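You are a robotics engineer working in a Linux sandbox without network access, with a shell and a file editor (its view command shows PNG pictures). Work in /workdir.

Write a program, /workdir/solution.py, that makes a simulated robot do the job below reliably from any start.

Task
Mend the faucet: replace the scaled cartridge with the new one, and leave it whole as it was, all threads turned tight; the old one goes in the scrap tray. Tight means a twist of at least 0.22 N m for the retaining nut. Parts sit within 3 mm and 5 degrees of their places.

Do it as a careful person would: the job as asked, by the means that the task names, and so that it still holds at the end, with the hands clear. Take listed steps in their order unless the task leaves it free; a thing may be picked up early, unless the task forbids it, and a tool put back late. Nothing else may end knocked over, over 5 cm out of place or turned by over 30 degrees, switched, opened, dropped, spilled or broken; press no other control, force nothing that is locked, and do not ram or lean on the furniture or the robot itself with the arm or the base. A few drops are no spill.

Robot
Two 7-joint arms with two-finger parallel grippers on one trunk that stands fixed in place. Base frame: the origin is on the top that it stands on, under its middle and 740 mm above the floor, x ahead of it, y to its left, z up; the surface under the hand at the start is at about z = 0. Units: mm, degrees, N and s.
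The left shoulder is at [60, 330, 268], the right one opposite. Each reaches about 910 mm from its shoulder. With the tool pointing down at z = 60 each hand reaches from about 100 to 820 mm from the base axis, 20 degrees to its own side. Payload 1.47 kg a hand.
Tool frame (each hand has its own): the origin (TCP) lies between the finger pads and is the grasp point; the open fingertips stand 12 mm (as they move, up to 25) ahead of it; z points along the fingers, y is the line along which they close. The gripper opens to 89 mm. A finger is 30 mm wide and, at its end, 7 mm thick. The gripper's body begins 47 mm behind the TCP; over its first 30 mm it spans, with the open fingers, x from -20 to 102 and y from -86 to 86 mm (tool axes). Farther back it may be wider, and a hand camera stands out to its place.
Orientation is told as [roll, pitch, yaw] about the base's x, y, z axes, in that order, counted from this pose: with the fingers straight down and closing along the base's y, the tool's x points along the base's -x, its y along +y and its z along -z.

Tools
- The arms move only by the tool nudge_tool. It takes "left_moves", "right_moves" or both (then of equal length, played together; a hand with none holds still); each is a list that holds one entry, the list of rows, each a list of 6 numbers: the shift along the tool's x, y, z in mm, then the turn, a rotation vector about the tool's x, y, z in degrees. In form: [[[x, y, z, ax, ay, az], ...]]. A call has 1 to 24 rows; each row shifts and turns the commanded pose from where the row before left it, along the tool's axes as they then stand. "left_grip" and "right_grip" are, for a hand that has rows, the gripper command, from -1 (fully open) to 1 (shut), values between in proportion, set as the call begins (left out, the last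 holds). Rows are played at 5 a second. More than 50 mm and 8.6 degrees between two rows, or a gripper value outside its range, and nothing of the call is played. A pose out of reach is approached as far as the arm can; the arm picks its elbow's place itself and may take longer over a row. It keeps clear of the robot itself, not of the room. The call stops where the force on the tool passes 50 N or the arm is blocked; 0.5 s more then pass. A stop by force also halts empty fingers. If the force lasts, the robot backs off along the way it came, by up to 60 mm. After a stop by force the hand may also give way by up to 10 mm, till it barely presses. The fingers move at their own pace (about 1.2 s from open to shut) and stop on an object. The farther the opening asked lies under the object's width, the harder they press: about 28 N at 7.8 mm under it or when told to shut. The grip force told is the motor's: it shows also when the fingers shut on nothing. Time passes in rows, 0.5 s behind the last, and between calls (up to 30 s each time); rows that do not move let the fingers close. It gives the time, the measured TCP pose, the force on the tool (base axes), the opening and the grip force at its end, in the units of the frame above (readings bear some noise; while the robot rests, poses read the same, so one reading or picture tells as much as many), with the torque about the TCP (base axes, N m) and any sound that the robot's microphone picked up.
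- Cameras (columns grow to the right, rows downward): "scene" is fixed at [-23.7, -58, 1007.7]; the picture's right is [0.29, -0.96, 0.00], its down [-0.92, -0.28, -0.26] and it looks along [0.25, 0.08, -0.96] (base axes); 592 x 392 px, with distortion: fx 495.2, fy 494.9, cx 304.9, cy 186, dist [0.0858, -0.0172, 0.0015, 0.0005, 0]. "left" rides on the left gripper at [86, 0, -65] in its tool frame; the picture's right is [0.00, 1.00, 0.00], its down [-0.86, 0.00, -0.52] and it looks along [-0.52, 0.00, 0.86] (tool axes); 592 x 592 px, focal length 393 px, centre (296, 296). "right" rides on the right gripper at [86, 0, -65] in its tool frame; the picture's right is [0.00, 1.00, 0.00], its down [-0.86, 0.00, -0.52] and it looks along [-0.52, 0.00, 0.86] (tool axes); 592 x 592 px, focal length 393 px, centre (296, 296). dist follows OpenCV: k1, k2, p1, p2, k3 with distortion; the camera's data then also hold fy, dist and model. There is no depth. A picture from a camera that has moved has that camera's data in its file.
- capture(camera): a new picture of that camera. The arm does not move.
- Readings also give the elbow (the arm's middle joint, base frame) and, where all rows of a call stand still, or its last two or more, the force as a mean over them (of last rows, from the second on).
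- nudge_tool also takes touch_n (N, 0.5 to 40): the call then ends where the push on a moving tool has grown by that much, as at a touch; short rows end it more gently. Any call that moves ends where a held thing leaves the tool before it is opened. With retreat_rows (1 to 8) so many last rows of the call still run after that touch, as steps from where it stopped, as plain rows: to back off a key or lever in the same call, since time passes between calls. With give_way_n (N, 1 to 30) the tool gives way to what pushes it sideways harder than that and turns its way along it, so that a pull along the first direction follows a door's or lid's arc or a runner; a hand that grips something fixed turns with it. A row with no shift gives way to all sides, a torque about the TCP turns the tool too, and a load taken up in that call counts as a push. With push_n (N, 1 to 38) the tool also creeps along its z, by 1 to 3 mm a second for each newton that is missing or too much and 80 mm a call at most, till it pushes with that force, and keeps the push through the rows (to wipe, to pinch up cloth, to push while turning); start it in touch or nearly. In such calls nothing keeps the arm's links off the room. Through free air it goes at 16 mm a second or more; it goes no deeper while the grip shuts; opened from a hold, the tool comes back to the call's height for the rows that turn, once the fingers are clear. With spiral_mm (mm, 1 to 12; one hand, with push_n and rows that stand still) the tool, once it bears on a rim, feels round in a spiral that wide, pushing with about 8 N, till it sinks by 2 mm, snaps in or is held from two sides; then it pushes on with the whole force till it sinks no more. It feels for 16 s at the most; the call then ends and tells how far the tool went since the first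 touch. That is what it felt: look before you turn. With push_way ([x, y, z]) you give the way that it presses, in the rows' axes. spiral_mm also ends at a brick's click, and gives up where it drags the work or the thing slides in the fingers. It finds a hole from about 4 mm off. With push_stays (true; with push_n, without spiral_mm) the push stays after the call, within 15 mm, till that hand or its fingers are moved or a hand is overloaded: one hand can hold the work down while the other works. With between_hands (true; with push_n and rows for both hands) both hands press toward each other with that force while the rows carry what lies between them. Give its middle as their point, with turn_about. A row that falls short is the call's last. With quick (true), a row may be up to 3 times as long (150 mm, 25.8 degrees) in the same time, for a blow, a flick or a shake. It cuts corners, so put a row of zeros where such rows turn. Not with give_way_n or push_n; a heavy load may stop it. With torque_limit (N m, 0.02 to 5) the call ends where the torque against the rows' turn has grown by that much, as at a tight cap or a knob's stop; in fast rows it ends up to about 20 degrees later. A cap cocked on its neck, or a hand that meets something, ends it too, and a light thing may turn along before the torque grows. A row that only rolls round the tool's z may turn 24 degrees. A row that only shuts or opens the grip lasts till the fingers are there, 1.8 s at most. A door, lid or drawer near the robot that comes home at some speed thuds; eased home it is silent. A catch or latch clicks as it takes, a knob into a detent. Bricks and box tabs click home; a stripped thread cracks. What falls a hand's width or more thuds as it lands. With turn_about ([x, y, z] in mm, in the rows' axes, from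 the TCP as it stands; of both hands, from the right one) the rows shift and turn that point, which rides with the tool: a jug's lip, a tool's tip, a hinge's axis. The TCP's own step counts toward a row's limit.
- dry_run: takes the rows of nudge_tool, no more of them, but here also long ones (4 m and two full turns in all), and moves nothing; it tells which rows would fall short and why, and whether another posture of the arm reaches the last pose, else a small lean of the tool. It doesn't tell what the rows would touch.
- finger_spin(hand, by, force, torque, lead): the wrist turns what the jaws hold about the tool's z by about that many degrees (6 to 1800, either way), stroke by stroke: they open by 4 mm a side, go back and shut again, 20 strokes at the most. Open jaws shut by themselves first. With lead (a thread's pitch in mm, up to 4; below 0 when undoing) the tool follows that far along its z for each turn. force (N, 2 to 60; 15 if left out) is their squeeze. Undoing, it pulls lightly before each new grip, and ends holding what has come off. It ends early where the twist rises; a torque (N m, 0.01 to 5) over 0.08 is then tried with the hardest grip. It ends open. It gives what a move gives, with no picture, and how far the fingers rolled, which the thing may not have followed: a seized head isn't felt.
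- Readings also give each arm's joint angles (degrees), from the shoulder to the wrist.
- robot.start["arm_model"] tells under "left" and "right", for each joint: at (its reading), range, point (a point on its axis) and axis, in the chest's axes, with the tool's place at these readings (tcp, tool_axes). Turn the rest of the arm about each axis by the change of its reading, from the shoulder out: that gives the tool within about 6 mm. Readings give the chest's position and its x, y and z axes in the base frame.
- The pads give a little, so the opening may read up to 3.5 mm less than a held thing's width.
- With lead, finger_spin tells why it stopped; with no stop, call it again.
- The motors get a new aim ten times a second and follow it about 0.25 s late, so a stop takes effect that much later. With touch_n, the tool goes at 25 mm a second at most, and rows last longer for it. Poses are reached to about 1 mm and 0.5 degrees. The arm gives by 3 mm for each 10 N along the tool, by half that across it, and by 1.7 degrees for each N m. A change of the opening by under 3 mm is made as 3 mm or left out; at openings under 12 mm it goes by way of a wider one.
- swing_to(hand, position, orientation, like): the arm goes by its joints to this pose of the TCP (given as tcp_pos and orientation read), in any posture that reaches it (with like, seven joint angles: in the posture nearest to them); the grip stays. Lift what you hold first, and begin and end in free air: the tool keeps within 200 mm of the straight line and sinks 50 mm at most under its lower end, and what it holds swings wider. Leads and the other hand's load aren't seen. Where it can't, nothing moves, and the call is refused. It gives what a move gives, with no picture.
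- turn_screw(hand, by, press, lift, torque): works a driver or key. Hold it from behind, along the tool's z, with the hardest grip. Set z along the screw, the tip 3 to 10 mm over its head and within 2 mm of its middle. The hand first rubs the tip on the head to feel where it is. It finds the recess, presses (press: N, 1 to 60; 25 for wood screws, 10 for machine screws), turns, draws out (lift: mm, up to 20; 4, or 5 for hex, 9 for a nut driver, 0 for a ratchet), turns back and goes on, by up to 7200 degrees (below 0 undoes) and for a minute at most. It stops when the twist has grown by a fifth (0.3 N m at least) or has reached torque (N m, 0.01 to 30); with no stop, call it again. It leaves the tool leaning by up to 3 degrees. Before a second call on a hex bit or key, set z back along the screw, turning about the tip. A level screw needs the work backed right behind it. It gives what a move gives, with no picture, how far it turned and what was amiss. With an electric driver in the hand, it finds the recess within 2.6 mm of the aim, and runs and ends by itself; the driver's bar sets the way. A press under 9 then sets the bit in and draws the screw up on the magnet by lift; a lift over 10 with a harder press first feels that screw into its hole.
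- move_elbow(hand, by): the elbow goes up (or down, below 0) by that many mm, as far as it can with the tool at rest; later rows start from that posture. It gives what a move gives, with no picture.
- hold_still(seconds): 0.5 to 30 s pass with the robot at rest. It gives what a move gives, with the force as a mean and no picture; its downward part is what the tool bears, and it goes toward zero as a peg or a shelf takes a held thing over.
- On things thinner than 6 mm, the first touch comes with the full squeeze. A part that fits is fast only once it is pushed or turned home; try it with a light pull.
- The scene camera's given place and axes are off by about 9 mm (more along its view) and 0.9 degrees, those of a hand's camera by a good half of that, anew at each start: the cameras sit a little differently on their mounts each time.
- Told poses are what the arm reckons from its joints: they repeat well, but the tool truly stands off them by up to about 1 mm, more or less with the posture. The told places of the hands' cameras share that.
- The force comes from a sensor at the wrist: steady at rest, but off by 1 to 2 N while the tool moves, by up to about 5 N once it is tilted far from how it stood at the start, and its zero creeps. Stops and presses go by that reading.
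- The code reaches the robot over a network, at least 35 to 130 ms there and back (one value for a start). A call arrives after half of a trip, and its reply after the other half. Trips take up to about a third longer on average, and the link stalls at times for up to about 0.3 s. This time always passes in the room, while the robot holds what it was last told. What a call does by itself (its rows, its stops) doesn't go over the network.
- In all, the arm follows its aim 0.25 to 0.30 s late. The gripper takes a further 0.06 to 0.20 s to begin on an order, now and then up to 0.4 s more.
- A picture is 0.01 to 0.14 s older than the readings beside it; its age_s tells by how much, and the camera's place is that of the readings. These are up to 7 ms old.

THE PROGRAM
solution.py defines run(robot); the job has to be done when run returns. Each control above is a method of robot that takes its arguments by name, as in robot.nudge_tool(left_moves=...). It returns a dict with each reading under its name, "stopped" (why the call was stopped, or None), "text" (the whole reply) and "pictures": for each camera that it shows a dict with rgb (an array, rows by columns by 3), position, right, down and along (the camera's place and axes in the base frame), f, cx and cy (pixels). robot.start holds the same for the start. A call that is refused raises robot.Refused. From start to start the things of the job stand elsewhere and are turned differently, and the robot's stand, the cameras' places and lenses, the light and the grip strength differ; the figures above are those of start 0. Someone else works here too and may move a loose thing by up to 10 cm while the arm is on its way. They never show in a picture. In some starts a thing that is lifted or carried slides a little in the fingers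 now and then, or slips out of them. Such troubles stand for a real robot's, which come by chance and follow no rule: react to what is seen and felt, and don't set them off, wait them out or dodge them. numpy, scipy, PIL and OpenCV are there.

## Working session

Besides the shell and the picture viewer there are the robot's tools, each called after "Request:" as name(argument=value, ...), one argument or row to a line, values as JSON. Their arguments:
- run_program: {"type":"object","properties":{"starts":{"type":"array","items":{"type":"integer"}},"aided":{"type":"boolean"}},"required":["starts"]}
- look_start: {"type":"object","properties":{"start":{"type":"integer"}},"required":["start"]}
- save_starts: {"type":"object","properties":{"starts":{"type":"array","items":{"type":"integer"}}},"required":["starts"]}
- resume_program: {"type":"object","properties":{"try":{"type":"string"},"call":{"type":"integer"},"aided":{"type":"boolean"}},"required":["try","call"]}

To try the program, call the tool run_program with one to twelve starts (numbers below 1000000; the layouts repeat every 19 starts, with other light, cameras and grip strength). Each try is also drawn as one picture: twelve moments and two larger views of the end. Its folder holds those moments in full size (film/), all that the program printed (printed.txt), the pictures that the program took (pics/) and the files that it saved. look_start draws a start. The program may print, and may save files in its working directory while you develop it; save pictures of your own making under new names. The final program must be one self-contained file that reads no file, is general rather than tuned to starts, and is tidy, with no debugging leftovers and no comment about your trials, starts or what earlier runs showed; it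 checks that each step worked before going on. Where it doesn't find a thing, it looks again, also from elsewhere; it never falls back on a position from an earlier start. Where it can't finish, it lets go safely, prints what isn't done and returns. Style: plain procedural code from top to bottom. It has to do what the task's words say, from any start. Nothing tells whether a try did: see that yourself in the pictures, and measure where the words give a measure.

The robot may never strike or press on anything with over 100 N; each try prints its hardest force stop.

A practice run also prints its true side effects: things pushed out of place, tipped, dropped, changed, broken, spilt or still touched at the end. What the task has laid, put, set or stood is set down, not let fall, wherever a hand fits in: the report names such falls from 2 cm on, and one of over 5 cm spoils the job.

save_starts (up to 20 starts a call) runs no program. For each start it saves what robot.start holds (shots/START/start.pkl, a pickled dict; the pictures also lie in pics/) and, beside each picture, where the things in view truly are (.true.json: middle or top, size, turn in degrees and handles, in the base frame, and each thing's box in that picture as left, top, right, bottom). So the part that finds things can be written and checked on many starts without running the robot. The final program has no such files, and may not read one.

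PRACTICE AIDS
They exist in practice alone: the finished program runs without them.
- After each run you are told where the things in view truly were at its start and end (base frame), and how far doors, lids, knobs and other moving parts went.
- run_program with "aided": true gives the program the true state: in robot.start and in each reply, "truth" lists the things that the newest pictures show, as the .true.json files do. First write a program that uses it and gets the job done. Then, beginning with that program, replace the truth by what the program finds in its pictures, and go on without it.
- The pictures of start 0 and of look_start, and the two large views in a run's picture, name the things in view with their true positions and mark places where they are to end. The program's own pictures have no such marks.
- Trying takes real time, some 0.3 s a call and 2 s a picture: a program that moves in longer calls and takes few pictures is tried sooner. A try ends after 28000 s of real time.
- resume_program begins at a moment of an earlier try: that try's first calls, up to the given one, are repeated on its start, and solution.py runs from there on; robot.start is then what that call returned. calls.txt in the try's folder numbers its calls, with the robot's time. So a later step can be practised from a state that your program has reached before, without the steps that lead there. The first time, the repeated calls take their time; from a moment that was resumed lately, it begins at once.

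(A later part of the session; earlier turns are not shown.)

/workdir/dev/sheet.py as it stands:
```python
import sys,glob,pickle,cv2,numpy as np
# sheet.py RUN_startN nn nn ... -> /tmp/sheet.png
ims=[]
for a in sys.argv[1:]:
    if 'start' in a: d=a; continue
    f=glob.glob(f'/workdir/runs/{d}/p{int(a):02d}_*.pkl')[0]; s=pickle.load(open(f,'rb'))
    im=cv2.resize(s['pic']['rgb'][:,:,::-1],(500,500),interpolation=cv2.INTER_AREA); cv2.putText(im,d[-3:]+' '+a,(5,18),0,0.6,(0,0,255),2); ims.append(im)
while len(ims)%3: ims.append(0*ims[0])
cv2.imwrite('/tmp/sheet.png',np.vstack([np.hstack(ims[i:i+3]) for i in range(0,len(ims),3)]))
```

View /tmp/o.png

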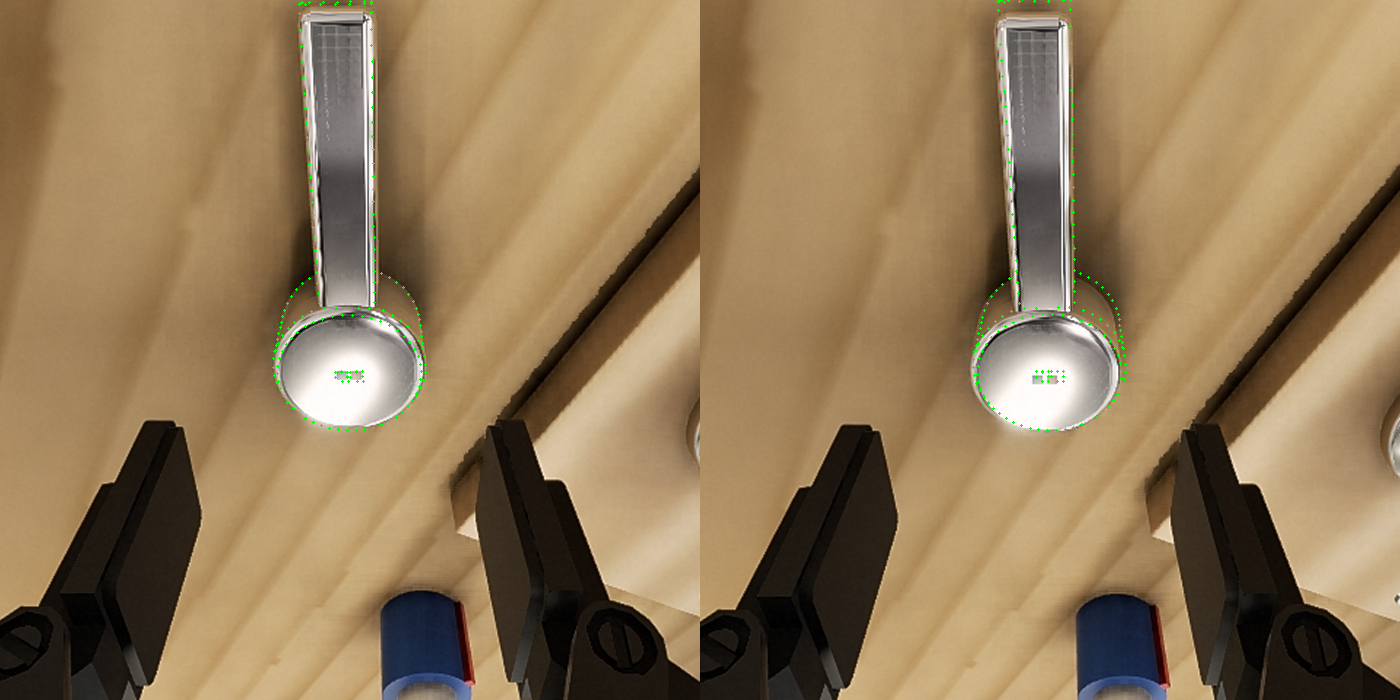

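```bash
cd /workdir && grep -n "TUMBLE lever" -B3 -A32 runs/033_start156/log.txt | cut -c1-230 | head -60; grep -n "TUMBLE" -B3 -A6 runs/033_start160/log.txt | cut -c1-230
```

```text
399-   ## grasp True [('lever', [236.7, 2.7], 79, 0.0, 0)]   cpu 0.0
400-413 t618 take/lift r [236.9, 2.7, 46.9] o [0.0, -0.2, -101.2] F [0.8, -0.4, -0.6] Tz 0.0 w 41.7 q [-13, 13, 72, 147, -24, 31, 1] 
401-415 t623 into_faucet/travel r [247.8, -104.8, 157.7] o [0.0, 0.2, 155.1] F [0.5, 0.2, -1.2] Tz -0.01 w 41.7 q [-91, 37, 142, 156, -26, 58, 96] 
402:   ## TUMBLE lever ['shift_part', 'into_faucet', 'travel'] [ 248. -105.  159.]
403-416 t624 into_faucet/travel r [249.8, -119.6, 164.1] o [-0.2, 0.0, 139.9] F [0.5, 0.2, 0.0] Tz 0.01 w 55.7 q [-96, 40, 145, 157, -25, 60, 109] {'grip': -0.25}
404-417 t625  r [249.6, -119.7, 224.6] o [-0.4, 0.0, 140.0] F [0.6, 0.2, 0.0] Tz 0.0 w 45.6 q [-96, 44, 150, 149, -21, 71, 108] {'grip': -0.01}
405-420 t627 take/hover_over/travel r [252.8, -149.2, 183.3] o [0.0, -0.1, 110.5] F [0.7, 0.4, 0.4] Tz 0.0 w 62.4 q [-106, 45, 152, 158, -21, 65, 131] {'grip': -0.41}
406-   ## sight True [('lever', [253.0, -148.9], 290, 107.0, 0)]   cpu 0.0
407-421 t628 take/grasp/settle r [252.5, -149.1, 171.9] o [0.1, -0.1, 110.6] F [0.7, 0.2, 0.2] Tz 0.0 w 62.4 q [-106, 44, 151, 159, -22, 63, 131] 
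408-422 t630 grasp/ease_to/glide r [252.7, -148.6, 132.7] o [0.1, -0.1, 110.6] F [0.7, -0.1, 0.1] Tz 0.02 w 62.4 q [-106, 40, 147, 163, -24, 54, 132] {'touch_n': 8}
409-423 t632 take/grasp/set_jaws r [253.4, -148.6, 132.7] o [0.0, -0.1, 110.6] F [3.1, 1.0, 0.2] Tz 0.02 w 8.7 q [-106, 40, 147, 163, -24, 54, 132] {'grip': 1.0}
410-424 t634 take/grasp/set_jaws r [253.2, -148.9, 132.9] o [0.0, -0.1, 110.6] F [0.7, 0.0, 0.0] Tz 0.0 w 62.4 q [-106, 40, 147, 163, -24, 54, 132] {'grip': -0.41}
411-425 t635 take/grasp r [252.9, -149.1, 182.4] o [-0.1, -0.1, 110.6] F [0.7, 0.0, 0.1] Tz -0.01 w 62.4 q [-106, 45, 152, 158, -21, 65, 131] 
412-   ## grasp False [('lever', [253.0, -148.9], 290, 107.0, 0)]   cpu 0.0
413-428 t636 take/hover_over/travel r [253.1, -148.8, 184.5] o [-0.1, -0.1, 110.6] F [0.5, 0.0, 0.0] Tz -0.01 w 62.7 q [-106, 45, 152, 157, -21, 65, 131] {'grip': -0.41}
414-   ## sight True [('lever', [253.0, -148.9], 290, 107.0, 0)]   cpu 0.0
415-429 t637 take/grasp/settle r [252.5, -148.9, 172.4] o [0.0, -0.1, 110.6] F [0.9, -0.1, 0.3] Tz -0.01 w 62.7 q [-106, 44, 151, 159, -22, 63, 131] 
416-430 t639 grasp/ease_to/glide r [252.9, -148.7, 133.9] o [0.0, -0.1, 110.6] F [0.7, 0.0, 0.2] Tz -0.01 w 62.7 q [-107, 39, 148, 163, -24, 54, 131] {'touch_n': 8}
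417-431 t641 take/grasp/set_jaws r [253.4, -148.6, 133.6] o [-0.1, -0.1, 110.6] F [3.1, 0.6, 0.2] Tz 0.01 w 8.7 q [-107, 39, 148, 163, -24, 54, 131] {'grip': 1.0}
418-432 t642 take/grasp/set_jaws r [253.0, -148.7, 133.1] o [-0.1, -0.1, 110.6] F [0.6, 0.0, 0.4] Tz 0.0 w 62.7 q [-107, 39, 148, 163, -24, 54, 131] {'grip': -0.41}
419-433 t644 take/grasp r [252.4, -148.1, 184.4] o [-0.2, -0.1, 110.6] F [0.8, 0.3, 0.2] Tz 0.0 w 62.7 q [-106, 45, 151, 158, -21, 65, 132] 
420-   ## grasp False [('lever', [253.0, -148.9], 290, 107.0, 0)]   cpu 0.0
421-436 t646 search/views_round/travel r [270.4, -214.8, 209.7] o [-0.1, 0.0, 104.9] F [0.6, 0.2, 0.0] Tz 0.0 w 88.8 q [-115, 55, 150, 157, -24, 75, 128] {'grip': -1.0}
422-437    snap 26 views_round [('cartridge', [253.0, -149.0], 46.0, -70.0, 0), ('retaining nut', [253.0, -150.0], 80.0, 141.0, 0), ('dome cover', [253.0, -150.0], 88.0, -70.0, 0), ('faucet lever', [229.0, 90.0], 0.0, 147.0, 0)]
423-440 t650 search/views_round/travel r [319.2, -130.5, 209.8] o [-0.1, -0.2, -165.0] F [0.5, 0.1, 0.2] Tz 0.0 w 88.8 q [-80, 46, 128, 143, -36, 73, 55] {'grip': -1.0}
424-441    snap 27 views_round [('cartridge', [253.0, -149.0], 46.0, -70.0, 0), ('retaining nut', [253.0, -150.0], 80.0, 141.0, 0), ('dome cover', [253.0, -150.0], 88.0, -70.0, 0), ('faucet lever', [229.0, 90.0], 0.0, 147.0, 0), (
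425-444 t656 search/views_round/travel r [185.2, -148.4, 209.6] o [0.3, -0.1, 0.1] F [0.6, 0.2, 0.2] Tz -0.01 w 88.8 q [-53, 87, 135, 155, -46, 104, -70] {'grip': -1.0}
426-445 t657 search/views_round/travel r [185.4, -148.4, 209.6] o [0.2, 0.0, -0.1] F [0.6, 0.1, 0.3] Tz 0.0 w 88.8 q [-53, 87, 135, 155, -46, 104, -70] {'grip': -1.0}
427-446    snap 28 views_round [('cartridge', [253.0, -149.0], 46.0, -70.0, 0), ('retaining nut', [253.0, -150.0], 80.0, 141.0, 0), ('dome cover', [253.0, -150.0], 88.0, -70.0, 0), ('faucet lever', [229.0, 90.0], 0.0, 147.0, 0)]
428-   ## best_score 0.41    cpu 0.0
429-   ## find True [('lever', [278.6, -189.9], 281, 19.0, 2)]   cpu 17.2
430-448 t677 choose_grip/retire/travel r [260.4, -108.8, 449.8] o [0.1, 0.1, -72.3] F [0.5, 0.2, 0.3] Tz -0.01 w 88.8 q [-59, 45, 143, 105, -27, 112, -24] 
431-449 t678 hover_over/choose_grip/retire r [260.3, -108.9, 449.6] o [0.1, 0.1, -72.2] F [0.7, 0.2, 0.6] Tz -0.01 w 88.8 q [-59, 45, 143, 105, -27, 112, -24] 
432-450 t680 hover_over/choose_grip/retire r [306.1, -410.5, 599.8] o [0.0, 0.1, -138.2] F [0.5, 0.0, 0.6] Tz 0.0 w 88.8 q [-87, 37, 145, 59, -39, 146, -12] 
433-451 t684 hover_over/choose_grip/retire r [307.0, -410.1, 599.9] o [0.1, 0.2, -138.1] F [0.6, 0.0, 0.5] Tz 0.0 w 88.8 q [-16, -15, -1, 64, 0, 130, -59] 
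55-   >> heard: pop
56-61 t97 take/lift r [213.3, -140.0, 162.1] o [-0.2, 0.0, -145.3] F [-0.1, -0.3, -0.2] Tz -0.01 w 45.1 q [46, -44, 4, 164, 4, 59, 12] 
57-64 t108 set_aside/stand/travel r [213.2, -139.8, 162.9] o [-0.2, 0.0, -145.3] F [0.0, -0.4, -0.2] Tz 0.0 w 45.1 q [46, -44, 4, 164, 4, 60, 12] 
58:   ## TUMBLE dome ['set_aside', 'stand', 'travel'] [ 214. -139.  163.]
59-65 t109 set_aside/stand/travel r [245.1, -157.9, 163.1] o [-0.3, -0.1, -151.9] F [0.0, -0.1, 0.0] Tz 0.0 w 59.5 q [40, -41, 1, 163, 1, 58, 13] {'grip': -0.33}
60-66 t110  r [245.6, -157.4, 223.2] o [-0.3, 0.0, -151.9] F [0.2, -0.5, -0.1] Tz -0.01 w 44.8 q [41, -45, 1, 154, 1, 70, 13] {'grip': -0.01}
61-69 t112 search/views_round/travel r [304.7, -124.7, 209.6] o [-0.2, -0.2, -150.3] F [0.0, -0.3, 0.3] Tz -0.01 w 88.5 q [40, -28, 0, 146, 0, 61, 10] {'grip': -1.0}
62-70    snap 11 views_round [('cartridge', [42.0, 103.0], 0.0, 54.0, 0), ('retaining nut', [214.0, -139.0], 80.0, -25.0, 0), ('dome cover', [215.0, -139.0], 89.0, -36.0, 0), ('faucet lever', [350.0, -422.0], 0.0, -20.0, 0), ('sca
63-73 t116 search/views_round/travel r [279.1, -216.9, 210.0] o [-0.2, -0.3, 119.9] F [0.2, -0.2, 0.0] Tz 0.0 w 88.5 q [16, -47, 9, 157, 7, 69, 80] {'grip': -1.0}
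64-74    snap 12 views_round [('cartridge', [42.0, 103.0], 0.0, 54.0, 0), ('retaining nut', [214.0, -139.0], 80.0, -25.0, 0), ('dome cover', [215.0, -139.0], 89.0, -36.0, 0), ('faucet lever', [350.0, -422.0], 0.0, -20.0, 0), ('sca
```

```bash
cd /workdir && python3 dev/sheet.py 033_start161 22 033_start162 13 033_start163 13 033_start163 58 033_start167 27 033_start168 13
```

```text
(no output)
```

View /tmp/sheet.png

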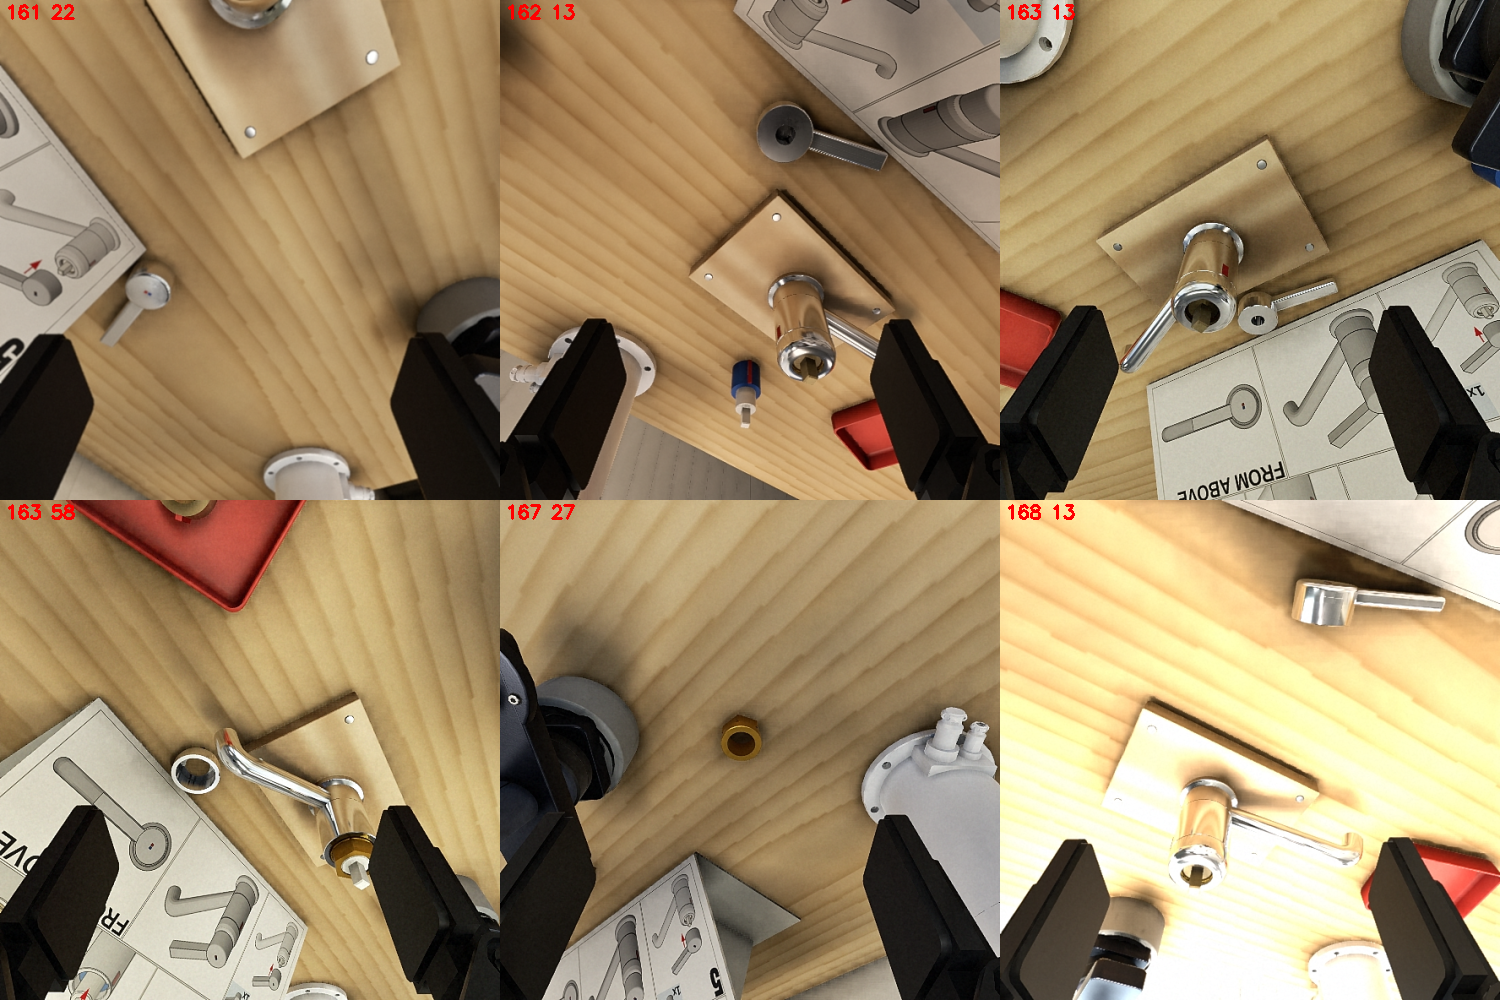

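```bash
cd /workdir && grep -v "hardest at" runs/033_start161/log.txt | grep -n "TUMBLE" -A28 | cut -c1-200 | head -45; grep -n "## find True \[('lever'" -A14 runs/033_start161/log.txt | head -30 | cut -c1-200
```

```text
42:   ## TUMBLE lever ['shift_part', 'take', 'lift'] [ 285. -210.  137.]
43-47 t67 take/lift r [285.2, -209.8, 141.4] o [0.1, -0.2, 155.5] F [-0.2, 0.2, 0.3] Tz 0.01 w 55.6 q [25, -38, 2, 165, 1, 53, 51] {'grip': -0.25}
44-   >> heard: pop
45-48 t68  r [284.5, -209.4, 201.3] o [0.0, -0.1, 155.5] F [-0.2, -0.2, 0.2] Tz 0.0 w 45.5 q [25, -44, 2, 157, 1, 66, 51] {'grip': -0.01}
46-51 t70 take/hover_over/travel r [284.6, -209.3, 184.0] o [0.1, -0.2, 155.5] F [-0.1, 0.3, -0.2] Tz 0.01 w 62.4 q [25, -42, 2, 159, 2, 63, 50] {'grip': -0.41}
47-   ## sight True [('lever', [284.9, -209.6], 335, 107.0, 0)]   cpu 0.0
48-52 t71 take/grasp/settle r [284.9, -210.3, 171.8] o [0.2, -0.2, 155.5] F [-0.4, 0.2, 0.0] Tz 0.02 w 62.4 q [25, -41, 2, 161, 2, 60, 50] 
49-53 t73 grasp/ease_to/glide r [285.0, -209.7, 133.9] o [0.1, -0.2, 155.5] F [-0.7, 0.2, -0.1] Tz 0.02 w 62.4 q [26, -37, 1, 165, 1, 51, 51] {'touch_n': 8}
50-54 t75 take/grasp/set_jaws r [284.7, -209.8, 134.0] o [0.2, -0.2, 155.5] F [-0.7, 0.0, 0.1] Tz 0.02 w 41.6 q [26, -37, 1, 165, 1, 52, 51] {'grip': 1.0}
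51-   ## grasp True [('lever', [284.9, -209.6], 335, 107.0, 0)]   cpu 0.0
52-55 t76 take/lift r [285.1, -209.3, 141.3] o [0.2, -0.2, 155.5] F [-0.6, 0.0, -1.6] Tz 0.0 w 41.6 q [26, -38, 1, 165, 1, 53, 51] 
53-56 t77 take/lift r [284.4, -209.5, 163.1] o [0.2, -0.2, 155.5] F [-0.2, 0.1, -1.5] Tz 0.01 w 41.6 q [26, -41, 1, 162, 1, 58, 51] 
54-59 t104 set_aside/stand/travel r [239.0, -28.9, 73.5] o [-0.2, -0.2, -119.6] F [0.1, 0.4, -1.3] Tz 0.01 w 41.6 q [52, -5, 7, 152, 1, 33, -2] 
55-60 t106 set_aside/stand/bear_down r [239.1, -29.1, 59.5] o [-0.2, -0.2, -119.7] F [-0.2, 0.0, -1.6] Tz 0.02 w 41.6 q [52, -3, 7, 153, 1, 30, -2] {'push_n': 4}
56-61 t109 set_aside/stand/bear_down r [239.2, -29.5, 45.3] o [-0.2, -0.2, -119.7] F [-0.1, 0.0, -1.0] Tz 0.02 w 41.6 q [52, 0, 7, 153, 0, 27, -1] {'push_n': 4}
57-62 t111 set_aside/stand/bear_down r [239.2, -29.5, 32.0] o [-0.2, -0.2, -119.7] F [0.0, 0.4, -1.3] Tz 0.02 w 41.6 q [51, 2, 7, 153, 0, 24, -1] {'push_n': 4}
58-63 t113 set_aside/stand/bear_down r [239.4, -29.1, 25.7] o [0.1, 0.0, -119.8] F [-0.8, -1.2, 2.6] Tz 0.0 w 41.6 q [51, 3, 7, 153, -1, 23, 0] {'push_n': 4}
59-64 t115 set_aside/stand/bear_down r [239.4, -29.0, 25.7] o [0.1, 0.0, -119.8] F [-0.8, -1.0, 2.6] Tz -0.01 w 41.6 q [51, 3, 7, 153, -1, 23, 0] {'push_n': 4}
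60-65 t118 set_aside/stand/bear_down r [239.5, -29.0, 25.7] o [0.1, 0.1, -119.8] F [-1.1, -0.2, 4.4] Tz -0.02 w 41.6 q [51, 3, 7, 153, -1, 22, 0] {'push_n': 4}
61-66 t119 stand/release/set_jaws r [239.5, -29.0, 25.7] o [0.0, 0.0, -119.8] F [0.0, -0.1, -0.1] Tz 0.01 w 62.4 q [51, 3, 7, 153, -1, 23, 0] {'grip': -0.41}
62-67 t120 set_aside/stand/release r [239.1, -29.3, 74.3] o [0.0, 0.1, -119.8] F [0.0, 0.1, -0.1] Tz 0.01 w 62.4 q [51, -6, 7, 152, 1, 33, -2] 
63-70 t123 take/hover_over/travel r [284.9, -210.1, 163.5] o [-0.1, 0.0, -144.5] F [0.3, -0.1, -0.2] Tz 0.02 w 66.3 q [33, -41, -5, 162, -3, 58, -4] {'grip': -0.49}
64-   ## sight True [('dome', [284.9, -209.6], 335, 88.0, 0)]   cpu 0.0
65-71 t124 take/grasp/settle r [285.0, -209.8, 151.3] o [-0.1, -0.1, -144.5] F [-0.5, 0.1, -0.6] Tz 0.01 w 66.3 q [33, -40, -5, 164, -3, 56, -4] 
66-72 t126 grasp/ease_to/glide r [285.8, -209.7, 113.1] o [-0.1, -0.1, -144.5] F [0.3, 0.0, -0.1] Tz 0.02 w 66.3 q [32, -34, -5, 167, -4, 46, -4] {'touch_n': 8}
67-73 t128 take/grasp/set_jaws r [285.4, -209.3, 113.3] o [-0.2, 0.0, -144.5] F [0.1, 0.3, 0.0] Tz 0.02 w 45.5 q [32, -34, -5, 167, -4, 46, -4] {'grip': 1.0}
68-   ## grasp True [('dome', [284.9, -209.6], 335, 88.0, 0)]   cpu 0.0
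69-74 t129 take/lift r [285.2, -210.1, 121.2] o [-0.2, -0.1, -144.5] F [0.0, -0.1, -0.5] Tz 0.02 w 45.5 q [32, -36, -5, 167, -4, 48, -4] 
70-   >> heard: pop
371:   ## find True [('lever', [317.7, 32.9], 68, 0.0, 0)]   cpu 15.6
372-390 t606 choose_grip/retire/travel r [260.6, -110.4, 450.1] o [-0.2, 0.3, 167.6] F [0.0, 0.1, 0.1] Tz 0.0 w 88.9 q [14, -32, 19, 106, 10, 103, 46] 
373-391 t607 hover_over/choose_grip/retire r [260.5, -110.3, 449.8] o [-0.1, 0.2, 167.5] F [-0.2, 0.0, 0.1] Tz 0.0 w 88.9 q [14, -32, 19, 107, 10, 103, 46] 
374-392 t610 hover_over/choose_grip/retire r [292.0, -446.4, 600.4] o [-0.2, 0.2, 93.1] F [-0.6, 0.2, 0.3] Tz 0.01 w 88.9 q [-12, -15, -8, 64, -3, 130, 64] 
375-393 t611 hover_over/choose_grip/retire r [292.4, -445.8, 600.4] o [-0.1, 0.2, 93.3] F [-0.7, 0.2, 0.4] Tz 0.0 w 88.9 q [-24, -15, -1, 64, 0, 130, 60] 
376-396 t616 take/hover_over/travel r [301.2, 51.9, 107.8] o [0.1, 19.9, 127.7] F [-0.5, 0.6, 0.0] Tz 0.01 w 21.3 q [-46, -39, 105, 121, 23, 57, 98] {'grip': 0.53}
377-397    snap 23 sight [('cartridge', [284.0, -209.0], 46.0, -25.0, 0), ('dome cover', [285.0, -210.0], 88.0, -25.0, 0), ('faucet lever', [332.0, 63.0], 0.0, 66.0, 0)]
378-   ## sight True [('lever', [318.9, 33.0], 66, 0.0, 0)]   cpu 0.1
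379-398 t617 take/drag r [315.5, 37.9, 61.4] o [0.2, 19.9, 126.7] F [-0.3, 0.2, -0.1] Tz 0.03 w 21.3 q [-52, -42, 111, 124, 27, 51, 95] 
380-399 t620 take/drag/bear_down r [315.7, 38.4, 52.7] o [0.3, 19.8, 126.8] F [-1.2, -0.4, 3.7] Tz 0.03 w 21.6 q [-53, -43, 112, 124, 28, 50, 95] {'push_n': 4}
381-400 t622 take/drag r [268.0, 55.4, 51.8] o [0.1, 19.9, 126.4] F [-0.4, 0.2, 0.3] Tz 0.02 w 21.3 q [-46, -43, 112, 124, 29, 52, 100] 
382-401 t624 take/drag r [258.3, 69.2, 99.1] o [0.0, 19.7, 126.5] F [-0.1, 0.5, 0.0] Tz -0.01 w 21.3 q [-41, -40, 105, 121, 25, 59, 102] 
383-404 t627 search/views_round/travel r [306.0, -8.1, 209.8] o [0.0, -0.3, 120.2] F [-0.3, 0.3, 0.5] Tz 0.0 w 88.9 q [-17, -26, 63, 130, 26, 64, 90] {'grip': -1.0}
384-405    snap 24 views_round [('cartridge', [284.0, -209.0], 46.0, -25.0, 0), ('dome cover', [285.0, -210.0], 88.0, -25.0, 0), ('faucet lever', [331.0, 63.0], 0.0, 66.0, 0)]
385-408 t631 search/views_round/travel r [320.2, 98.9, 210.5] o [-0.3, 0.0, -134.9] F [-0.5, 0.2, 0.0] Tz 0.01 w 88.9 q [-6, 18, 71, 111, -19, 64, 27] {'grip': -1.0}
--
390:   ## find True [('lever', [316.0, 32.6], 66, 0.0, 0)]   cpu 17.7
391-415 t658 choose_grip/retire/travel r [260.9, -111.0, 450.5] o [0.0, 0.4, -72.2] F [-0.4, 0.2, -0.2] Tz 0.01 w 88.9 q [-65, 43, 145, 105, -24, 110, -29] 
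392-416 t659 hover_over/choose_grip/retire r [261.0, -110.8, 450.3] o [0.0, 0.3, -72.1] F [-0.3, 0.3, -0.3] Tz 0.01 w 88.9 q [-65, 43, 145, 105, -24, 110, -29] 
393-417 t663 hover_over/choose_grip/retire r [295.4, -445.7, 598.2] o [-0.2, -0.2, -146.3] F [-0.2, 0.5, -0.2] Tz 0.01 w 88.9 q [-95, 37, 144, 58, -39, 146, -13] 
394-418 t666 hover_over/choose_grip/retire r [293.4, -446.0, 599.6] o [-0.3, 0.0, -146.6] F [-0.7, 0.4, 0.2] Tz 0.01 w 88.9 q [-28, -14, 1, 64, 0, 130, -60] 
395-421 t672 take/hover_over/travel r [303.3, 48.3, 105.9] o [0.1, -20.4, -53.9] F [-0.3, 0.7, 0.6] Tz 0.01 w 20.3 q [7, 26, 62, 119, -43, 68, -31] {'grip': 0.53}
396-422    snap 27 sight [('cartridge', [284.0, -209.0], 46.0, -25.0, 0), ('dome cover', [285.0, -210.0], 88.0, -25.0, 0), ('faucet lever', [331.0, 63.0], 0.0, 66.0, 0), ('scaled cartridge', [388.0, -
397-   ## sight True [('lever', [316.5, 32.0], 67, 0.0, 0)]   cpu 0.1
398-423 t674 take/drag r [312.6, 36.0, 59.9] o [0.0, -20.4, -53.4] F [-0.2, 0.1, 0.2] Tz 0.01 w 20.3 q [9, 30, 57, 122, -49, 63, -28] 
399-424 t676 take/drag/bear_down r [313.4, 36.5, 52.0] o [0.0, -20.3, -53.4] F [-0.5, -0.6, 5.2] Tz 0.03 w 20.8 q [10, 31, 56, 122, -50, 62, -28] {'push_n': 4}
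400-425 t679 take/drag r [274.3, 67.9, 50.2] o [0.0, -20.4, -53.4] F [-0.6, 0.3, 0.3] Tz 0.03 w 20.3 q [18, 34, 55, 118, -50, 65, -23] 
401-426 t680 take/drag r [264.0, 81.9, 96.8] o [0.1, -20.4, -53.4] F [-0.1, 0.1, 0.1] Tz 0.01 w 20.3 q [17, 30, 59, 115, -44, 70, -26] 
402-429 t684 search/views_round/travel r [242.3, 123.7, 209.8] o [0.1, -0.5, -60.0] F [-0.1, 0.0, 0.2] Tz 0.02 w 88.9 q [-4, 20, 79, 113, -22, 65, -34] {'grip': -1.0}
403-430    snap 28 views_round [('cartridge', [284.0, -209.0], 46.0, -25.0, 0), ('dome cover', [285.0, -210.0], 88.0, -25.0, 0), ('faucet lever', [330.0, 63.0], 0.0, 65.0, 0), ('scaled cartridge', [38
```

```bash
cd /workdir && grep -n "p37\|snap 37" -A75 runs/033_start162/log.txt | cut -c1-235 | sed -n 8,76p
```

```text
464-509 t898 grasp/ease_to/glide r [171.8, -59.8, 26.1] o [0.0, 0.0, 179.2] F [0.2, 0.3, -1.0] Tz -0.01 w 34.8 q [86, -6, -20, 165, -6, 21, 72] {'touch_n': 8}
465-510 t900 take/grasp/set_jaws r [171.8, -59.9, 26.1] o [0.0, 0.1, 179.2] F [0.3, 0.3, -0.9] Tz -0.01 w 16.1 q [86, -6, -20, 165, -6, 21, 72] {'grip': 1.0}
466-   ## grasp True [('lever', [119.7, -58.8], -1, 0.0, 1)]   cpu 0.0
467-511 t901 take/lift r [171.9, -59.2, 46.8] o [-0.1, 0.2, 179.2] F [-0.1, 0.6, -2.3] Tz -0.01 w 16.1 q [84, -11, -18, 164, -8, 26, 74] 
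468-513 t909 pass_over/travel r [297.7, -250.9, 422.2] o [-0.3, 57.4, -122.8] F [-0.2, 0.7, -2.3] Tz -0.09 w 16.1 q [70, -106, -30, 153, -34, 71, -2] 
469-514 t910 pass_over/travel r [300.9, -260.2, 439.1] o [0.0, 59.9, -120.0] F [0.2, 0.9, -2.3] Tz -0.05 w 16.1 q [69, -105, -31, 150, -31, 69, -8] 
470-515 t912 pass_over/glide r [300.0, -260.1, 438.4] o [-90.9, 74.0, 179.1] F [-0.7, 1.2, -2.5] Tz -0.14 w 16.1 q [62, -111, -59, 152, -3, 61, -35] 
471-517 t914 pass_over/travel l [250.1, 102.3, 553.8] o [-0.1, 13.0, 176.5] F [-0.1, 0.2, -0.7] Tz -0.03 w 62.9 q [47, -25, 6, 87, -7, 109, 47] {'grip': -0.41}
472-518 t915 pass_over/travel l [264.2, 46.3, 490.8] o [0.1, 31.4, 153.8] F [0.6, 0.1, -0.9] Tz -0.04 w 62.9 q [55, -40, 6, 118, -13, 75, 35] {'grip': -0.41}
473-519 t917 pass_over/travel l [278.2, -11.8, 424.3] o [0.1, 50.5, 131.2] F [0.7, -0.1, -2.1] Tz -0.06 w 62.9 q [62, -47, -1, 146, -19, 32, 23] {'grip': -0.41}
474-520 t918 pass_over/travel l [278.4, -11.6, 424.3] o [0.3, 50.5, 131.4] F [0.6, -0.3, -1.7] Tz -0.06 w 62.9 q [62, -47, -1, 146, -19, 32, 23] {'by': 200}
475-   >> left hand out of reach, approached as far as the arm can: row 1
476-521 t919 pass_over/travel l [285.6, -41.1, 391.0] o [-0.3, 59.9, 119.8] F [0.4, -0.1, -1.8] Tz -0.06 w 62.9 q [66, -43, -11, 156, -22, 7, 14] {'grip': -0.41}
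477-522 t920 pass_over/glide l [285.7, -41.0, 391.2] o [-0.3, 59.9, 119.8] F [0.3, 0.0, -1.7] Tz -0.06 w 62.9 q [66, -43, -11, 156, -22, 7, 14] {'by': 200}
478-   >> left hand out of reach, approached as far as the arm can: row 1
479-523 t922 pass_over/glide l [282.2, -47.5, 389.6] o [22.4, 68.7, 130.7] F [0.5, 0.0, -2.1] Tz -0.09 w 62.9 q [85, -45, -33, 161, -21, -9, 3] 
480-   >> the left forearm leant on something, up to 219 N
481-   >> hardest press of base, trunk or arm so far: 217 N
482-   >> stops so far: 1
483-   >> stopped in row 4 (left hand): the arm was blocked (forearm on something outside); the commanded pose is now the measured one
484-524 t925 pass_over/glide l [282.3, -47.5, 390.0] o [22.6, 68.8, 130.8] F [0.4, 0.5, -2.1] Tz -0.09 w 62.9 q [85, -43, -39, 158, -48, -9, 26] {'by': 200}
485-   >> left hand out of reach, approached as far as the arm can: row 1
486-   >> hardest press of base, trunk or arm so far: 217 N
487-   >> stops so far: 1
488-525 t926 pass_over/glide l [285.5, -40.9, 390.7] o [22.4, 68.8, 130.6] F [0.7, 0.1, -2.0] Tz -0.13 w 62.9 q [86, -46, -41, 158, -49, -7, 24] 
489-   >> the left forearm leant on something, up to 15 N
490-   >> hardest press of base, trunk or arm so far: 217 N
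491-   >> stops so far: 1
492-526 t927 pass_over/glide l [287.7, -40.2, 390.8] o [22.6, 68.5, 130.8] F [0.6, 0.3, -1.7] Tz -0.12 w 62.9 q [86, -46, -38, 160, -33, -7, 11] {'by': 200}
493-   >> left hand out of reach, approached as far as the arm can: row 1
494-   >> the left forearm leant on something, up to 55 N
495-   >> hardest press of base, trunk or arm so far: 217 N
496-   >> stops so far: 2
497-   >> stopped (left hand): the arm was blocked (forearm on something outside); the commanded pose is now the measured one
498-527 t928 pass_over/glide l [287.4, -39.9, 391.3] o [0.1, 59.9, 119.7] F [0.5, 0.4, -1.5] Tz -0.11 w 62.9 q [70, -43, -16, 155, -32, 8, 21] 
499-   >> the left forearm leant on something, up to 18 N
500-   >> hardest press of base, trunk or arm so far: 217 N
501-   >> stops so far: 2
502-528 t929 pass_over/glide r [299.9, -260.0, 438.3] o [-90.3, 74.0, 179.6] F [-0.8, 1.0, -2.4] Tz -0.15 w 16.1 q [62, -111, -59, 152, -3, 61, -35] 
503-   >> hardest press of base, trunk or arm so far: 217 N
504-   >> stops so far: 2
505-529 t931 pass_over/glide r [300.0, -260.0, 438.1] o [0.2, 59.9, -119.9] F [-0.3, 1.2, -1.4] Tz -0.13 w 16.1 q [45, -91, -31, 152, -6, 61, -30] 
506-   >> hardest press of base, trunk or arm so far: 217 N
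507-   >> stops so far: 2
508-531 t932 retire/travel l [287.3, -39.9, 391.1] o [0.2, 60.0, 119.8] F [0.7, 0.4, -1.7] Tz -0.12 w 62.9 q [70, -43, -16, 155, -32, 8, 21] {'by': 200}
509-   >> left hand out of reach, approached as far as the arm can: row 1
510-   >> hardest press of base, trunk or arm so far: 217 N
511-   >> stops so far: 2
512-532 t934 retire/travel l [278.5, 10.5, 410.5] o [0.4, 39.8, 122.9] F [0.6, -0.2, -1.7] Tz -0.06 w 62.9 q [78, -49, -16, 141, -21, 47, 14] 
513-   >> hardest press of base, trunk or arm so far: 217 N
514-   >> stops so far: 2
515-533 t935 retire/travel l [279.1, 10.5, 410.8] o [0.4, 39.7, 123.0] F [0.4, 0.0, -1.7] Tz -0.05 w 62.9 q [69, -47, -10, 141, -12, 45, 8] {'by': 200}
516-   >> left hand out of reach, approached as far as the arm can: row 1
517-   >> hardest press of base, trunk or arm so far: 217 N
518-   >> stops so far: 2
519-534 t936 retire/travel l [267.5, 77.3, 437.6] o [0.4, 13.2, 127.5] F [0.4, 0.4, -0.4] Tz -0.04 w 62.9 q [68, -37, -10, 118, -7, 85, 6] 
520-   >> hardest press of base, trunk or arm so far: 217 N
521-   >> stops so far: 2
522-535 t937 retire/travel l [267.8, 77.3, 437.7] o [0.3, 13.1, 127.5] F [0.2, 0.4, -0.7] Tz -0.03 w 62.9 q [68, -37, -10, 117, -7, 85, 6] {'by': 200}
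523-   >> left hand out of reach, approached as far as the arm can: row 1
524-   >> hardest press of base, trunk or arm so far: 217 N
525-   >> stops so far: 2
526-536 t938 retire/travel l [261.9, 110.0, 450.4] o [0.3, 0.0, 130.9] F [0.2, 0.5, -0.3] Tz -0.02 w 62.9 q [67, -30, -12, 106, -6, 102, 6] 
527-   >> hardest press of base, trunk or arm so far: 217 N
528-   >> stops so far: 2
529-537 t939 retire l [261.8, 110.0, 450.3] o [0.3, 0.0, 130.9] F [0.1, 0.4, -0.1] Tz -0.02 w 62.9 q [67, -30, -12, 106, -6, 102, 6] {'by': 200}
530-   >> left hand out of reach, approached as far as the arm can: row 1
531-   >> hardest press of base, trunk or arm so far: 217 N
532-   >> stops so far: 2
```

```bash
cd /workdir && tail -n 75 runs/033_start163/log.txt | grep -v "stops so far\|hardest" | cut -c1-215 | head -62
```

```text
924    dry set_aside/free_spot/in_reach left hand would fall short: row 11, 12, 13 (row 11: the arm would meet the robot's body; short by 44.0 mm and 3.0 degrees; another posture of the arm 
925    dry set_aside/free_spot/in_reach left hand would fall short: row 10, 11, 12, 13, 14, 15, 16, 17 (row 10: the arm would meet the robot's body; short by 35.0 mm and 2.0 degrees; another
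926    dry set_aside/free_spot/in_reach left hand would fall short: row 14, 15, 16, 17, 18, 19, 20, 21 (row 14: the arm would meet the robot's body; short by 14.0 mm and 1.0 degrees; another
927    dry set_aside/free_spot/in_reach left hand would fall short: row 10, 11, 12, 13, 14, 15, 16, 17 (row 10: the arm would meet the robot's body; short by 14.0 mm and 1.0 degrees; another
928    dry set_aside/free_spot/in_reach left hand would fall short: row 15, 16, 17, 18, 19, 20, 21 (row 15: the arm would meet the robot's body; short by 36.0 mm and 3.0 degrees; another pos
929    dry set_aside/free_spot/in_reach left hand would fall short: row 12, 13, 14, 15, 16, 17 (row 12: the arm would meet the robot's body; short by 41.0 mm and 2.0 degrees; another posture
930    dry set_aside/free_spot/in_reach left hand would fall short: row 12, 13, 14 (row 12: the arm would meet the robot's body; short by 84.0 mm and 6.0 degrees; another posture of the arm 
931    dry set_aside/free_spot/in_reach left hand would fall short: row 10, 11, 12, 13, 14, 15, 16, 17 (row 10: the arm would meet the robot's body; short by 18.0 mm and 1.0 degrees; another
932    dry set_aside/free_spot/in_reach left hand would fall short: row 15, 16, 17, 18, 19, 20, 21 (row 15: the arm would meet the robot's body; short by 43.0 mm and 4.0 degrees; another pos
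933    dry set_aside/free_spot/in_reach left hand would fall short: row 10, 11, 12, 13, 14, 15, 16, 17 (row 10: the arm would meet the robot's body; short by 28.0 mm and 1.0 degrees; another
934    dry set_aside/free_spot/in_reach left hand would fall short: row 14, 15, 16, 17, 18, 19, 20, 21 (row 14: the arm would meet the robot's body; short by 15.0 mm and 2.0 degrees; another
935    dry set_aside/free_spot/in_reach left hand would fall short: row 11, 12, 13, 14, 15, 16, 17 (row 11: the arm would meet the robot's body; short by 16.0 mm and 1.0 degrees; another pos
936    dry set_aside/free_spot/in_reach left hand would fall short: row 14, 15, 16 (row 14: the arm would meet the robot's body; short by 83.0 mm and 6.0 degrees; another posture of the arm 
937    dry set_aside/free_spot/in_reach left hand would fall short: row 11, 12, 13, 14, 15, 16, 17 (row 11: the arm would meet the robot's body; short by 40.0 mm and 3.0 degrees; another pos
938    dry set_aside/free_spot/in_reach left hand would fall short: row 15, 16, 17, 18, 19, 20, 21 (row 15: the arm would meet the robot's body; short by 20.0 mm and 2.0 degrees; another pos
939    dry set_aside/free_spot/in_reach left hand would fall short: row 11, 12, 13, 14, 15, 16, 17 (row 11: the arm would meet the robot's body; short by 30.0 mm and 4.0 degrees; another pos
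940    dry set_aside/free_spot/in_reach left hand would fall short: row 16, 17, 18 (row 16: the arm would meet the robot's body; short by 53.0 mm and 4.0 degrees; another posture of the arm 
941 t1478 let_go_safely/bear_down l [231.2, 134.7, 591.9] o [-0.1, 0.1, 89.0] F [0.3, 0.3, -0.4] Tz -0.01 w 45.5 q [48, -16, 0, 68, 0, 128, -42] {'push_n': 5}
942 t1479 let_go_safely/bear_down l [231.4, 134.4, 583.3] o [-0.1, 0.1, 89.0] F [0.2, 0.3, -0.3] Tz 0.0 w 45.5 q [48, -18, 0, 71, 0, 126, -42] {'push_n': 5}
943 t1481 let_go_safely/bear_down l [231.5, 134.4, 574.0] o [-0.1, 0.1, 89.0] F [0.1, 0.2, -0.3] Tz 0.0 w 45.5 q [48, -20, 0, 75, 0, 124, -42] {'push_n': 5}
944 t1482 let_go_safely/bear_down l [231.6, 134.3, 566.0] o [-0.1, 0.1, 89.0] F [0.4, 0.4, -0.4] Tz 0.0 w 45.5 q [48, -21, 0, 78, 0, 123, -42] {'push_n': 5}
945 t1484 let_go_safely/bear_down l [231.1, 134.1, 556.8] o [-0.1, 0.1, 89.0] F [0.4, 0.9, -0.4] Tz 0.0 w 45.5 q [48, -23, 0, 81, 0, 121, -42] {'push_n': 5}
946 t1485 let_go_safely/bear_down l [231.5, 134.0, 548.5] o [-0.1, 0.1, 89.0] F [0.3, 0.4, -0.4] Tz -0.01 w 45.5 q [48, -24, 0, 84, 0, 120, -42] {'push_n': 5}
947 t1487 let_go_safely/bear_down l [231.1, 134.8, 539.3] o [-0.1, 0.1, 89.0] F [0.2, 0.4, -0.3] Tz 0.0 w 45.5 q [47, -26, 0, 87, 0, 118, -42] {'push_n': 5}
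948 t1488 let_go_safely/bear_down l [231.0, 134.6, 530.8] o [-0.1, 0.1, 89.0] F [0.1, 0.3, -0.5] Tz 0.0 w 45.5 q [47, -27, 0, 90, 0, 116, -42] {'push_n': 5}
949 t1490 let_go_safely/bear_down l [231.3, 134.8, 521.9] o [-0.1, 0.1, 89.0] F [0.0, 0.4, -0.2] Tz -0.01 w 45.5 q [47, -28, 0, 92, 0, 115, -42] {'push_n': 5}
950 t1491 let_go_safely/bear_down l [231.2, 134.8, 513.5] o [-0.1, 0.1, 89.0] F [0.3, 0.2, -0.5] Tz 0.0 w 45.5 q [47, -29, 0, 95, 0, 114, -42] {'push_n': 5}
951 t1493 let_go_safely/bear_down l [231.4, 134.5, 504.9] o [-0.1, 0.1, 89.0] F [0.3, 0.2, -0.2] Tz 0.0 w 45.5 q [47, -30, 0, 97, 0, 112, -42] {'push_n': 5}
952 t1494 let_go_safely/bear_down l [231.2, 134.6, 496.5] o [-0.1, 0.1, 89.0] F [0.4, 0.5, -0.4] Tz -0.01 w 45.5 q [47, -31, 0, 99, 0, 111, -42] {'push_n': 5}
953 t1496 let_go_safely/bear_down l [231.3, 134.5, 487.2] o [-0.1, 0.1, 89.0] F [0.3, 0.4, -0.4] Tz 0.0 w 45.5 q [47, -32, 0, 102, 0, 109, -42] {'push_n': 5}
954 t1497 let_go_safely/bear_down l [231.1, 134.6, 478.5] o [-0.1, 0.1, 89.0] F [0.1, 0.4, -0.4] Tz -0.02 w 45.5 q [47, -33, 0, 104, 0, 108, -42] {'push_n': 5}
955 t1499 let_go_safely/bear_down l [231.2, 134.2, 470.1] o [-0.1, 0.1, 89.0] F [0.3, 0.5, -0.4] Tz 0.0 w 45.5 q [47, -33, 0, 106, 0, 107, -42] {'push_n': 5}
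956 t1500 let_go_safely/bear_down l [231.0, 135.2, 460.9] o [-0.1, 0.1, 89.0] F [0.5, 0.4, -0.4] Tz 0.01 w 45.5 q [47, -35, 0, 108, 0, 105, -42] {'push_n': 5}
957 t1502 let_go_safely/bear_down l [230.8, 133.9, 451.6] o [-0.1, 0.1, 89.0] F [0.2, 0.4, -0.2] Tz -0.01 w 45.5 q [47, -35, 0, 111, 0, 104, -42] {'push_n': 5}
958 t1503 let_go_safely/bear_down l [230.5, 134.2, 443.4] o [-0.1, 0.1, 89.0] F [0.1, 0.3, -0.2] Tz 0.0 w 45.5 q [47, -36, 0, 112, 0, 103, -42] {'push_n': 5}
959 t1504 let_go_safely/bear_down l [230.7, 134.4, 434.7] o [-0.1, 0.1, 89.0] F [0.2, 0.3, -0.5] Tz 0.01 w 45.5 q [47, -37, 0, 115, 0, 102, -42] {'push_n': 5}
960 t1506 let_go_safely/bear_down l [230.4, 134.9, 426.3] o [-0.1, 0.1, 89.0] F [0.2, 0.2, -0.6] Tz 0.0 w 45.5 q [47, -38, 0, 116, 0, 100, -42] {'push_n': 5}
961 t1507 let_go_safely/bear_down l [230.6, 134.4, 417.2] o [-0.1, 0.1, 89.0] F [0.4, 0.4, -0.3] Tz 0.0 w 45.5 q [47, -38, 0, 118, 0, 99, -42] {'push_n': 5}
962 t1509 let_go_safely/bear_down l [230.7, 134.4, 408.3] o [-0.1, 0.1, 89.0] F [0.2, 0.4, -0.5] Tz 0.0 w 45.5 q [47, -39, 0, 120, 0, 98, -42] {'push_n': 5}
963 t1510 let_go_safely/bear_down l [230.8, 134.5, 400.3] o [-0.1, 0.1, 89.0] F [0.1, 0.2, -0.4] Tz -0.01 w 45.5 q [47, -39, 1, 122, 0, 97, -43] {'push_n': 5}
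964 t1512 let_go_safely/bear_down l [230.7, 134.5, 390.8] o [-0.1, 0.1, 89.0] F [0.0, 0.4, -0.4] Tz 0.0 w 45.5 q [47, -40, 1, 124, 0, 95, -43] {'push_n': 5}
965 t1513 let_go_safely/bear_down l [230.7, 134.3, 382.3] o [-0.1, 0.1, 89.0] F [0.5, 0.4, -0.4] Tz -0.01 w 45.5 q [47, -40, 1, 126, 0, 94, -43] {'push_n': 5}
966 t1515 let_go_safely/bear_down l [230.7, 134.2, 374.1] o [-0.1, 0.1, 89.0] F [0.1, 0.4, -0.5] Tz 0.0 w 45.5 q [47, -41, 1, 127, 0, 93, -43] {'push_n': 5}
967 t1516 let_go_safely/bear_down l [230.6, 134.6, 364.8] o [-0.1, 0.1, 89.0] F [0.4, 0.5, -0.5] Tz 0.0 w 45.5 q [47, -41, 1, 129, 0, 92, -43] {'push_n': 5}
968 t1518 let_go_safely/bear_down l [230.6, 134.7, 356.7] o [-0.1, 0.1, 89.0] F [0.4, 0.3, -0.4] Tz -0.01 w 45.5 q [47, -42, 1, 131, 0, 90, -43] {'push_n': 5}
969 t1519 let_go_safely/bear_down l [230.7, 134.5, 347.5] o [-0.1, 0.1, 89.0] F [0.4, 0.3, -0.3] Tz 0.0 w 45.5 q [47, -42, 1, 133, 0, 89, -43] {'push_n': 5}
970 t1521 let_go_safely/bear_down l [230.9, 134.4, 338.7] o [-0.1, 0.1, 89.0] F [0.1, 0.3, -0.3] Tz -0.01 w 45.5 q [47, -43, 1, 134, 0, 88, -43] {'push_n': 5}
971 t1522 let_go_safely/bear_down l [230.6, 134.7, 329.3] o [-0.1, 0.1, 89.0] F [0.0, 0.5, -0.4] Tz 0.0 w 45.5 q [47, -43, 1, 136, 0, 86, -43] {'push_n': 5}
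972 t1524 let_go_safely/bear_down l [230.9, 134.4, 320.7] o [-0.1, 0.0, 89.0] F [0.0, 0.5, -0.5] Tz 0.0 w 45.5 q [47, -43, 1, 138, 0, 85, -43] {'push_n': 5}
973 t1525 let_go_safely/bear_down l [231.0, 134.5, 311.7] o [-0.1, 0.1, 89.0] F [0.4, 0.4, -0.4] Tz 0.01 w 45.5 q [47, -43, 1, 139, 0, 84, -43] {'push_n': 5}
974 t1526 let_go_safely/bear_down l [230.7, 134.9, 303.5] o [-0.1, 0.1, 89.0] F [0.3, 0.4, -0.5] Tz 0.0 w 45.5 q [47, -44, 1, 141, 0, 82, -43] {'push_n': 5}
975 t1528 let_go_safely/bear_down l [230.6, 134.9, 294.1] o [-0.1, 0.1, 89.0] F [0.3, 0.7, -0.3] Tz 0.0 w 45.5 q [47, -44, 1, 142, 0, 81, -43] {'push_n': 5}
976 t1530 let_go_safely/bear_down l [230.6, 134.8, 286.0] o [-0.1, 0.1, 89.0] F [0.1, 0.5, -0.4] Tz 0.0 w 45.5 q [47, -44, 1, 144, 0, 80, -43] {'push_n': 5}
977 t1531 let_go_safely/bear_down l [230.8, 134.6, 276.7] o [-0.1, 0.1, 89.0] F [0.3, 0.3, -0.2] Tz 0.0 w 45.5 q [47, -44, 1, 145, 1, 78, -43] {'push_n': 5}
978 t1532 let_go_safely/bear_down l [230.8, 134.5, 267.9] o [-0.1, 0.1, 89.0] F [0.2, 0.4, -0.5] Tz 0.0 w 45.5 q [46, -44, 1, 147, 1, 77, -43] {'push_n': 5}
979 t1534 let_go_safely/bear_down l [230.6, 134.6, 259.4] o [-0.1, 0.1, 89.0] F [0.3, 0.3, -0.3] Tz 0.0 w 45.5 q [46, -44, 1, 148, 1, 75, -43] {'push_n': 5}
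980 t1536 let_go_safely/bear_down l [230.7, 134.6, 250.2] o [-0.1, 0.1, 89.0] F [0.1, 0.3, -0.4] Tz 0.01 w 45.5 q [46, -44, 1, 150, 1, 74, -43] {'push_n': 5}
981 t1537 let_go_safely/bear_down l [230.7, 134.7, 242.4] o [-0.1, 0.1, 89.0] F [0.1, 0.6, -0.6] Tz 0.0 w 45.5 q [46, -44, 1, 151, 1, 73, -43] {'push_n': 5}
982 t1538 let_go_safely/bear_down l [230.7, 135.1, 232.7] o [-0.1, 0.0, 89.0] F [0.1, 0.2, -0.5] Tz -0.01 w 45.5 q [46, -44, 1, 152, 1, 71, -43] {'push_n': 5}
983 t1540 let_go_safely/bear_down l [230.7, 134.9, 223.8] o [-0.1, 0.0, 89.0] F [0.2, 0.4, -0.6] Tz -0.01 w 45.5 q [46, -43, 1, 154, 1, 69, -43] {'push_n': 5}
984 t1541 let_go_safely/bear_down l [230.4, 135.0, 214.9] o [-0.1, 0.1, 89.0] F [0.2, 0.5, -0.4] Tz -0.01 w 45.5 q [46, -43, 1, 155, 1, 68, -43] {'push_n': 5}
985 t1543 let_go_safely/bear_down l [230.3, 134.0, 208.7] o [-0.3, 0.1, 88.9] F [-0.9, -0.8, 2.4] Tz -0.02 w 45.5 q [46, -43, 1, 156, 1, 66, -43] {'push_n': 5}
```

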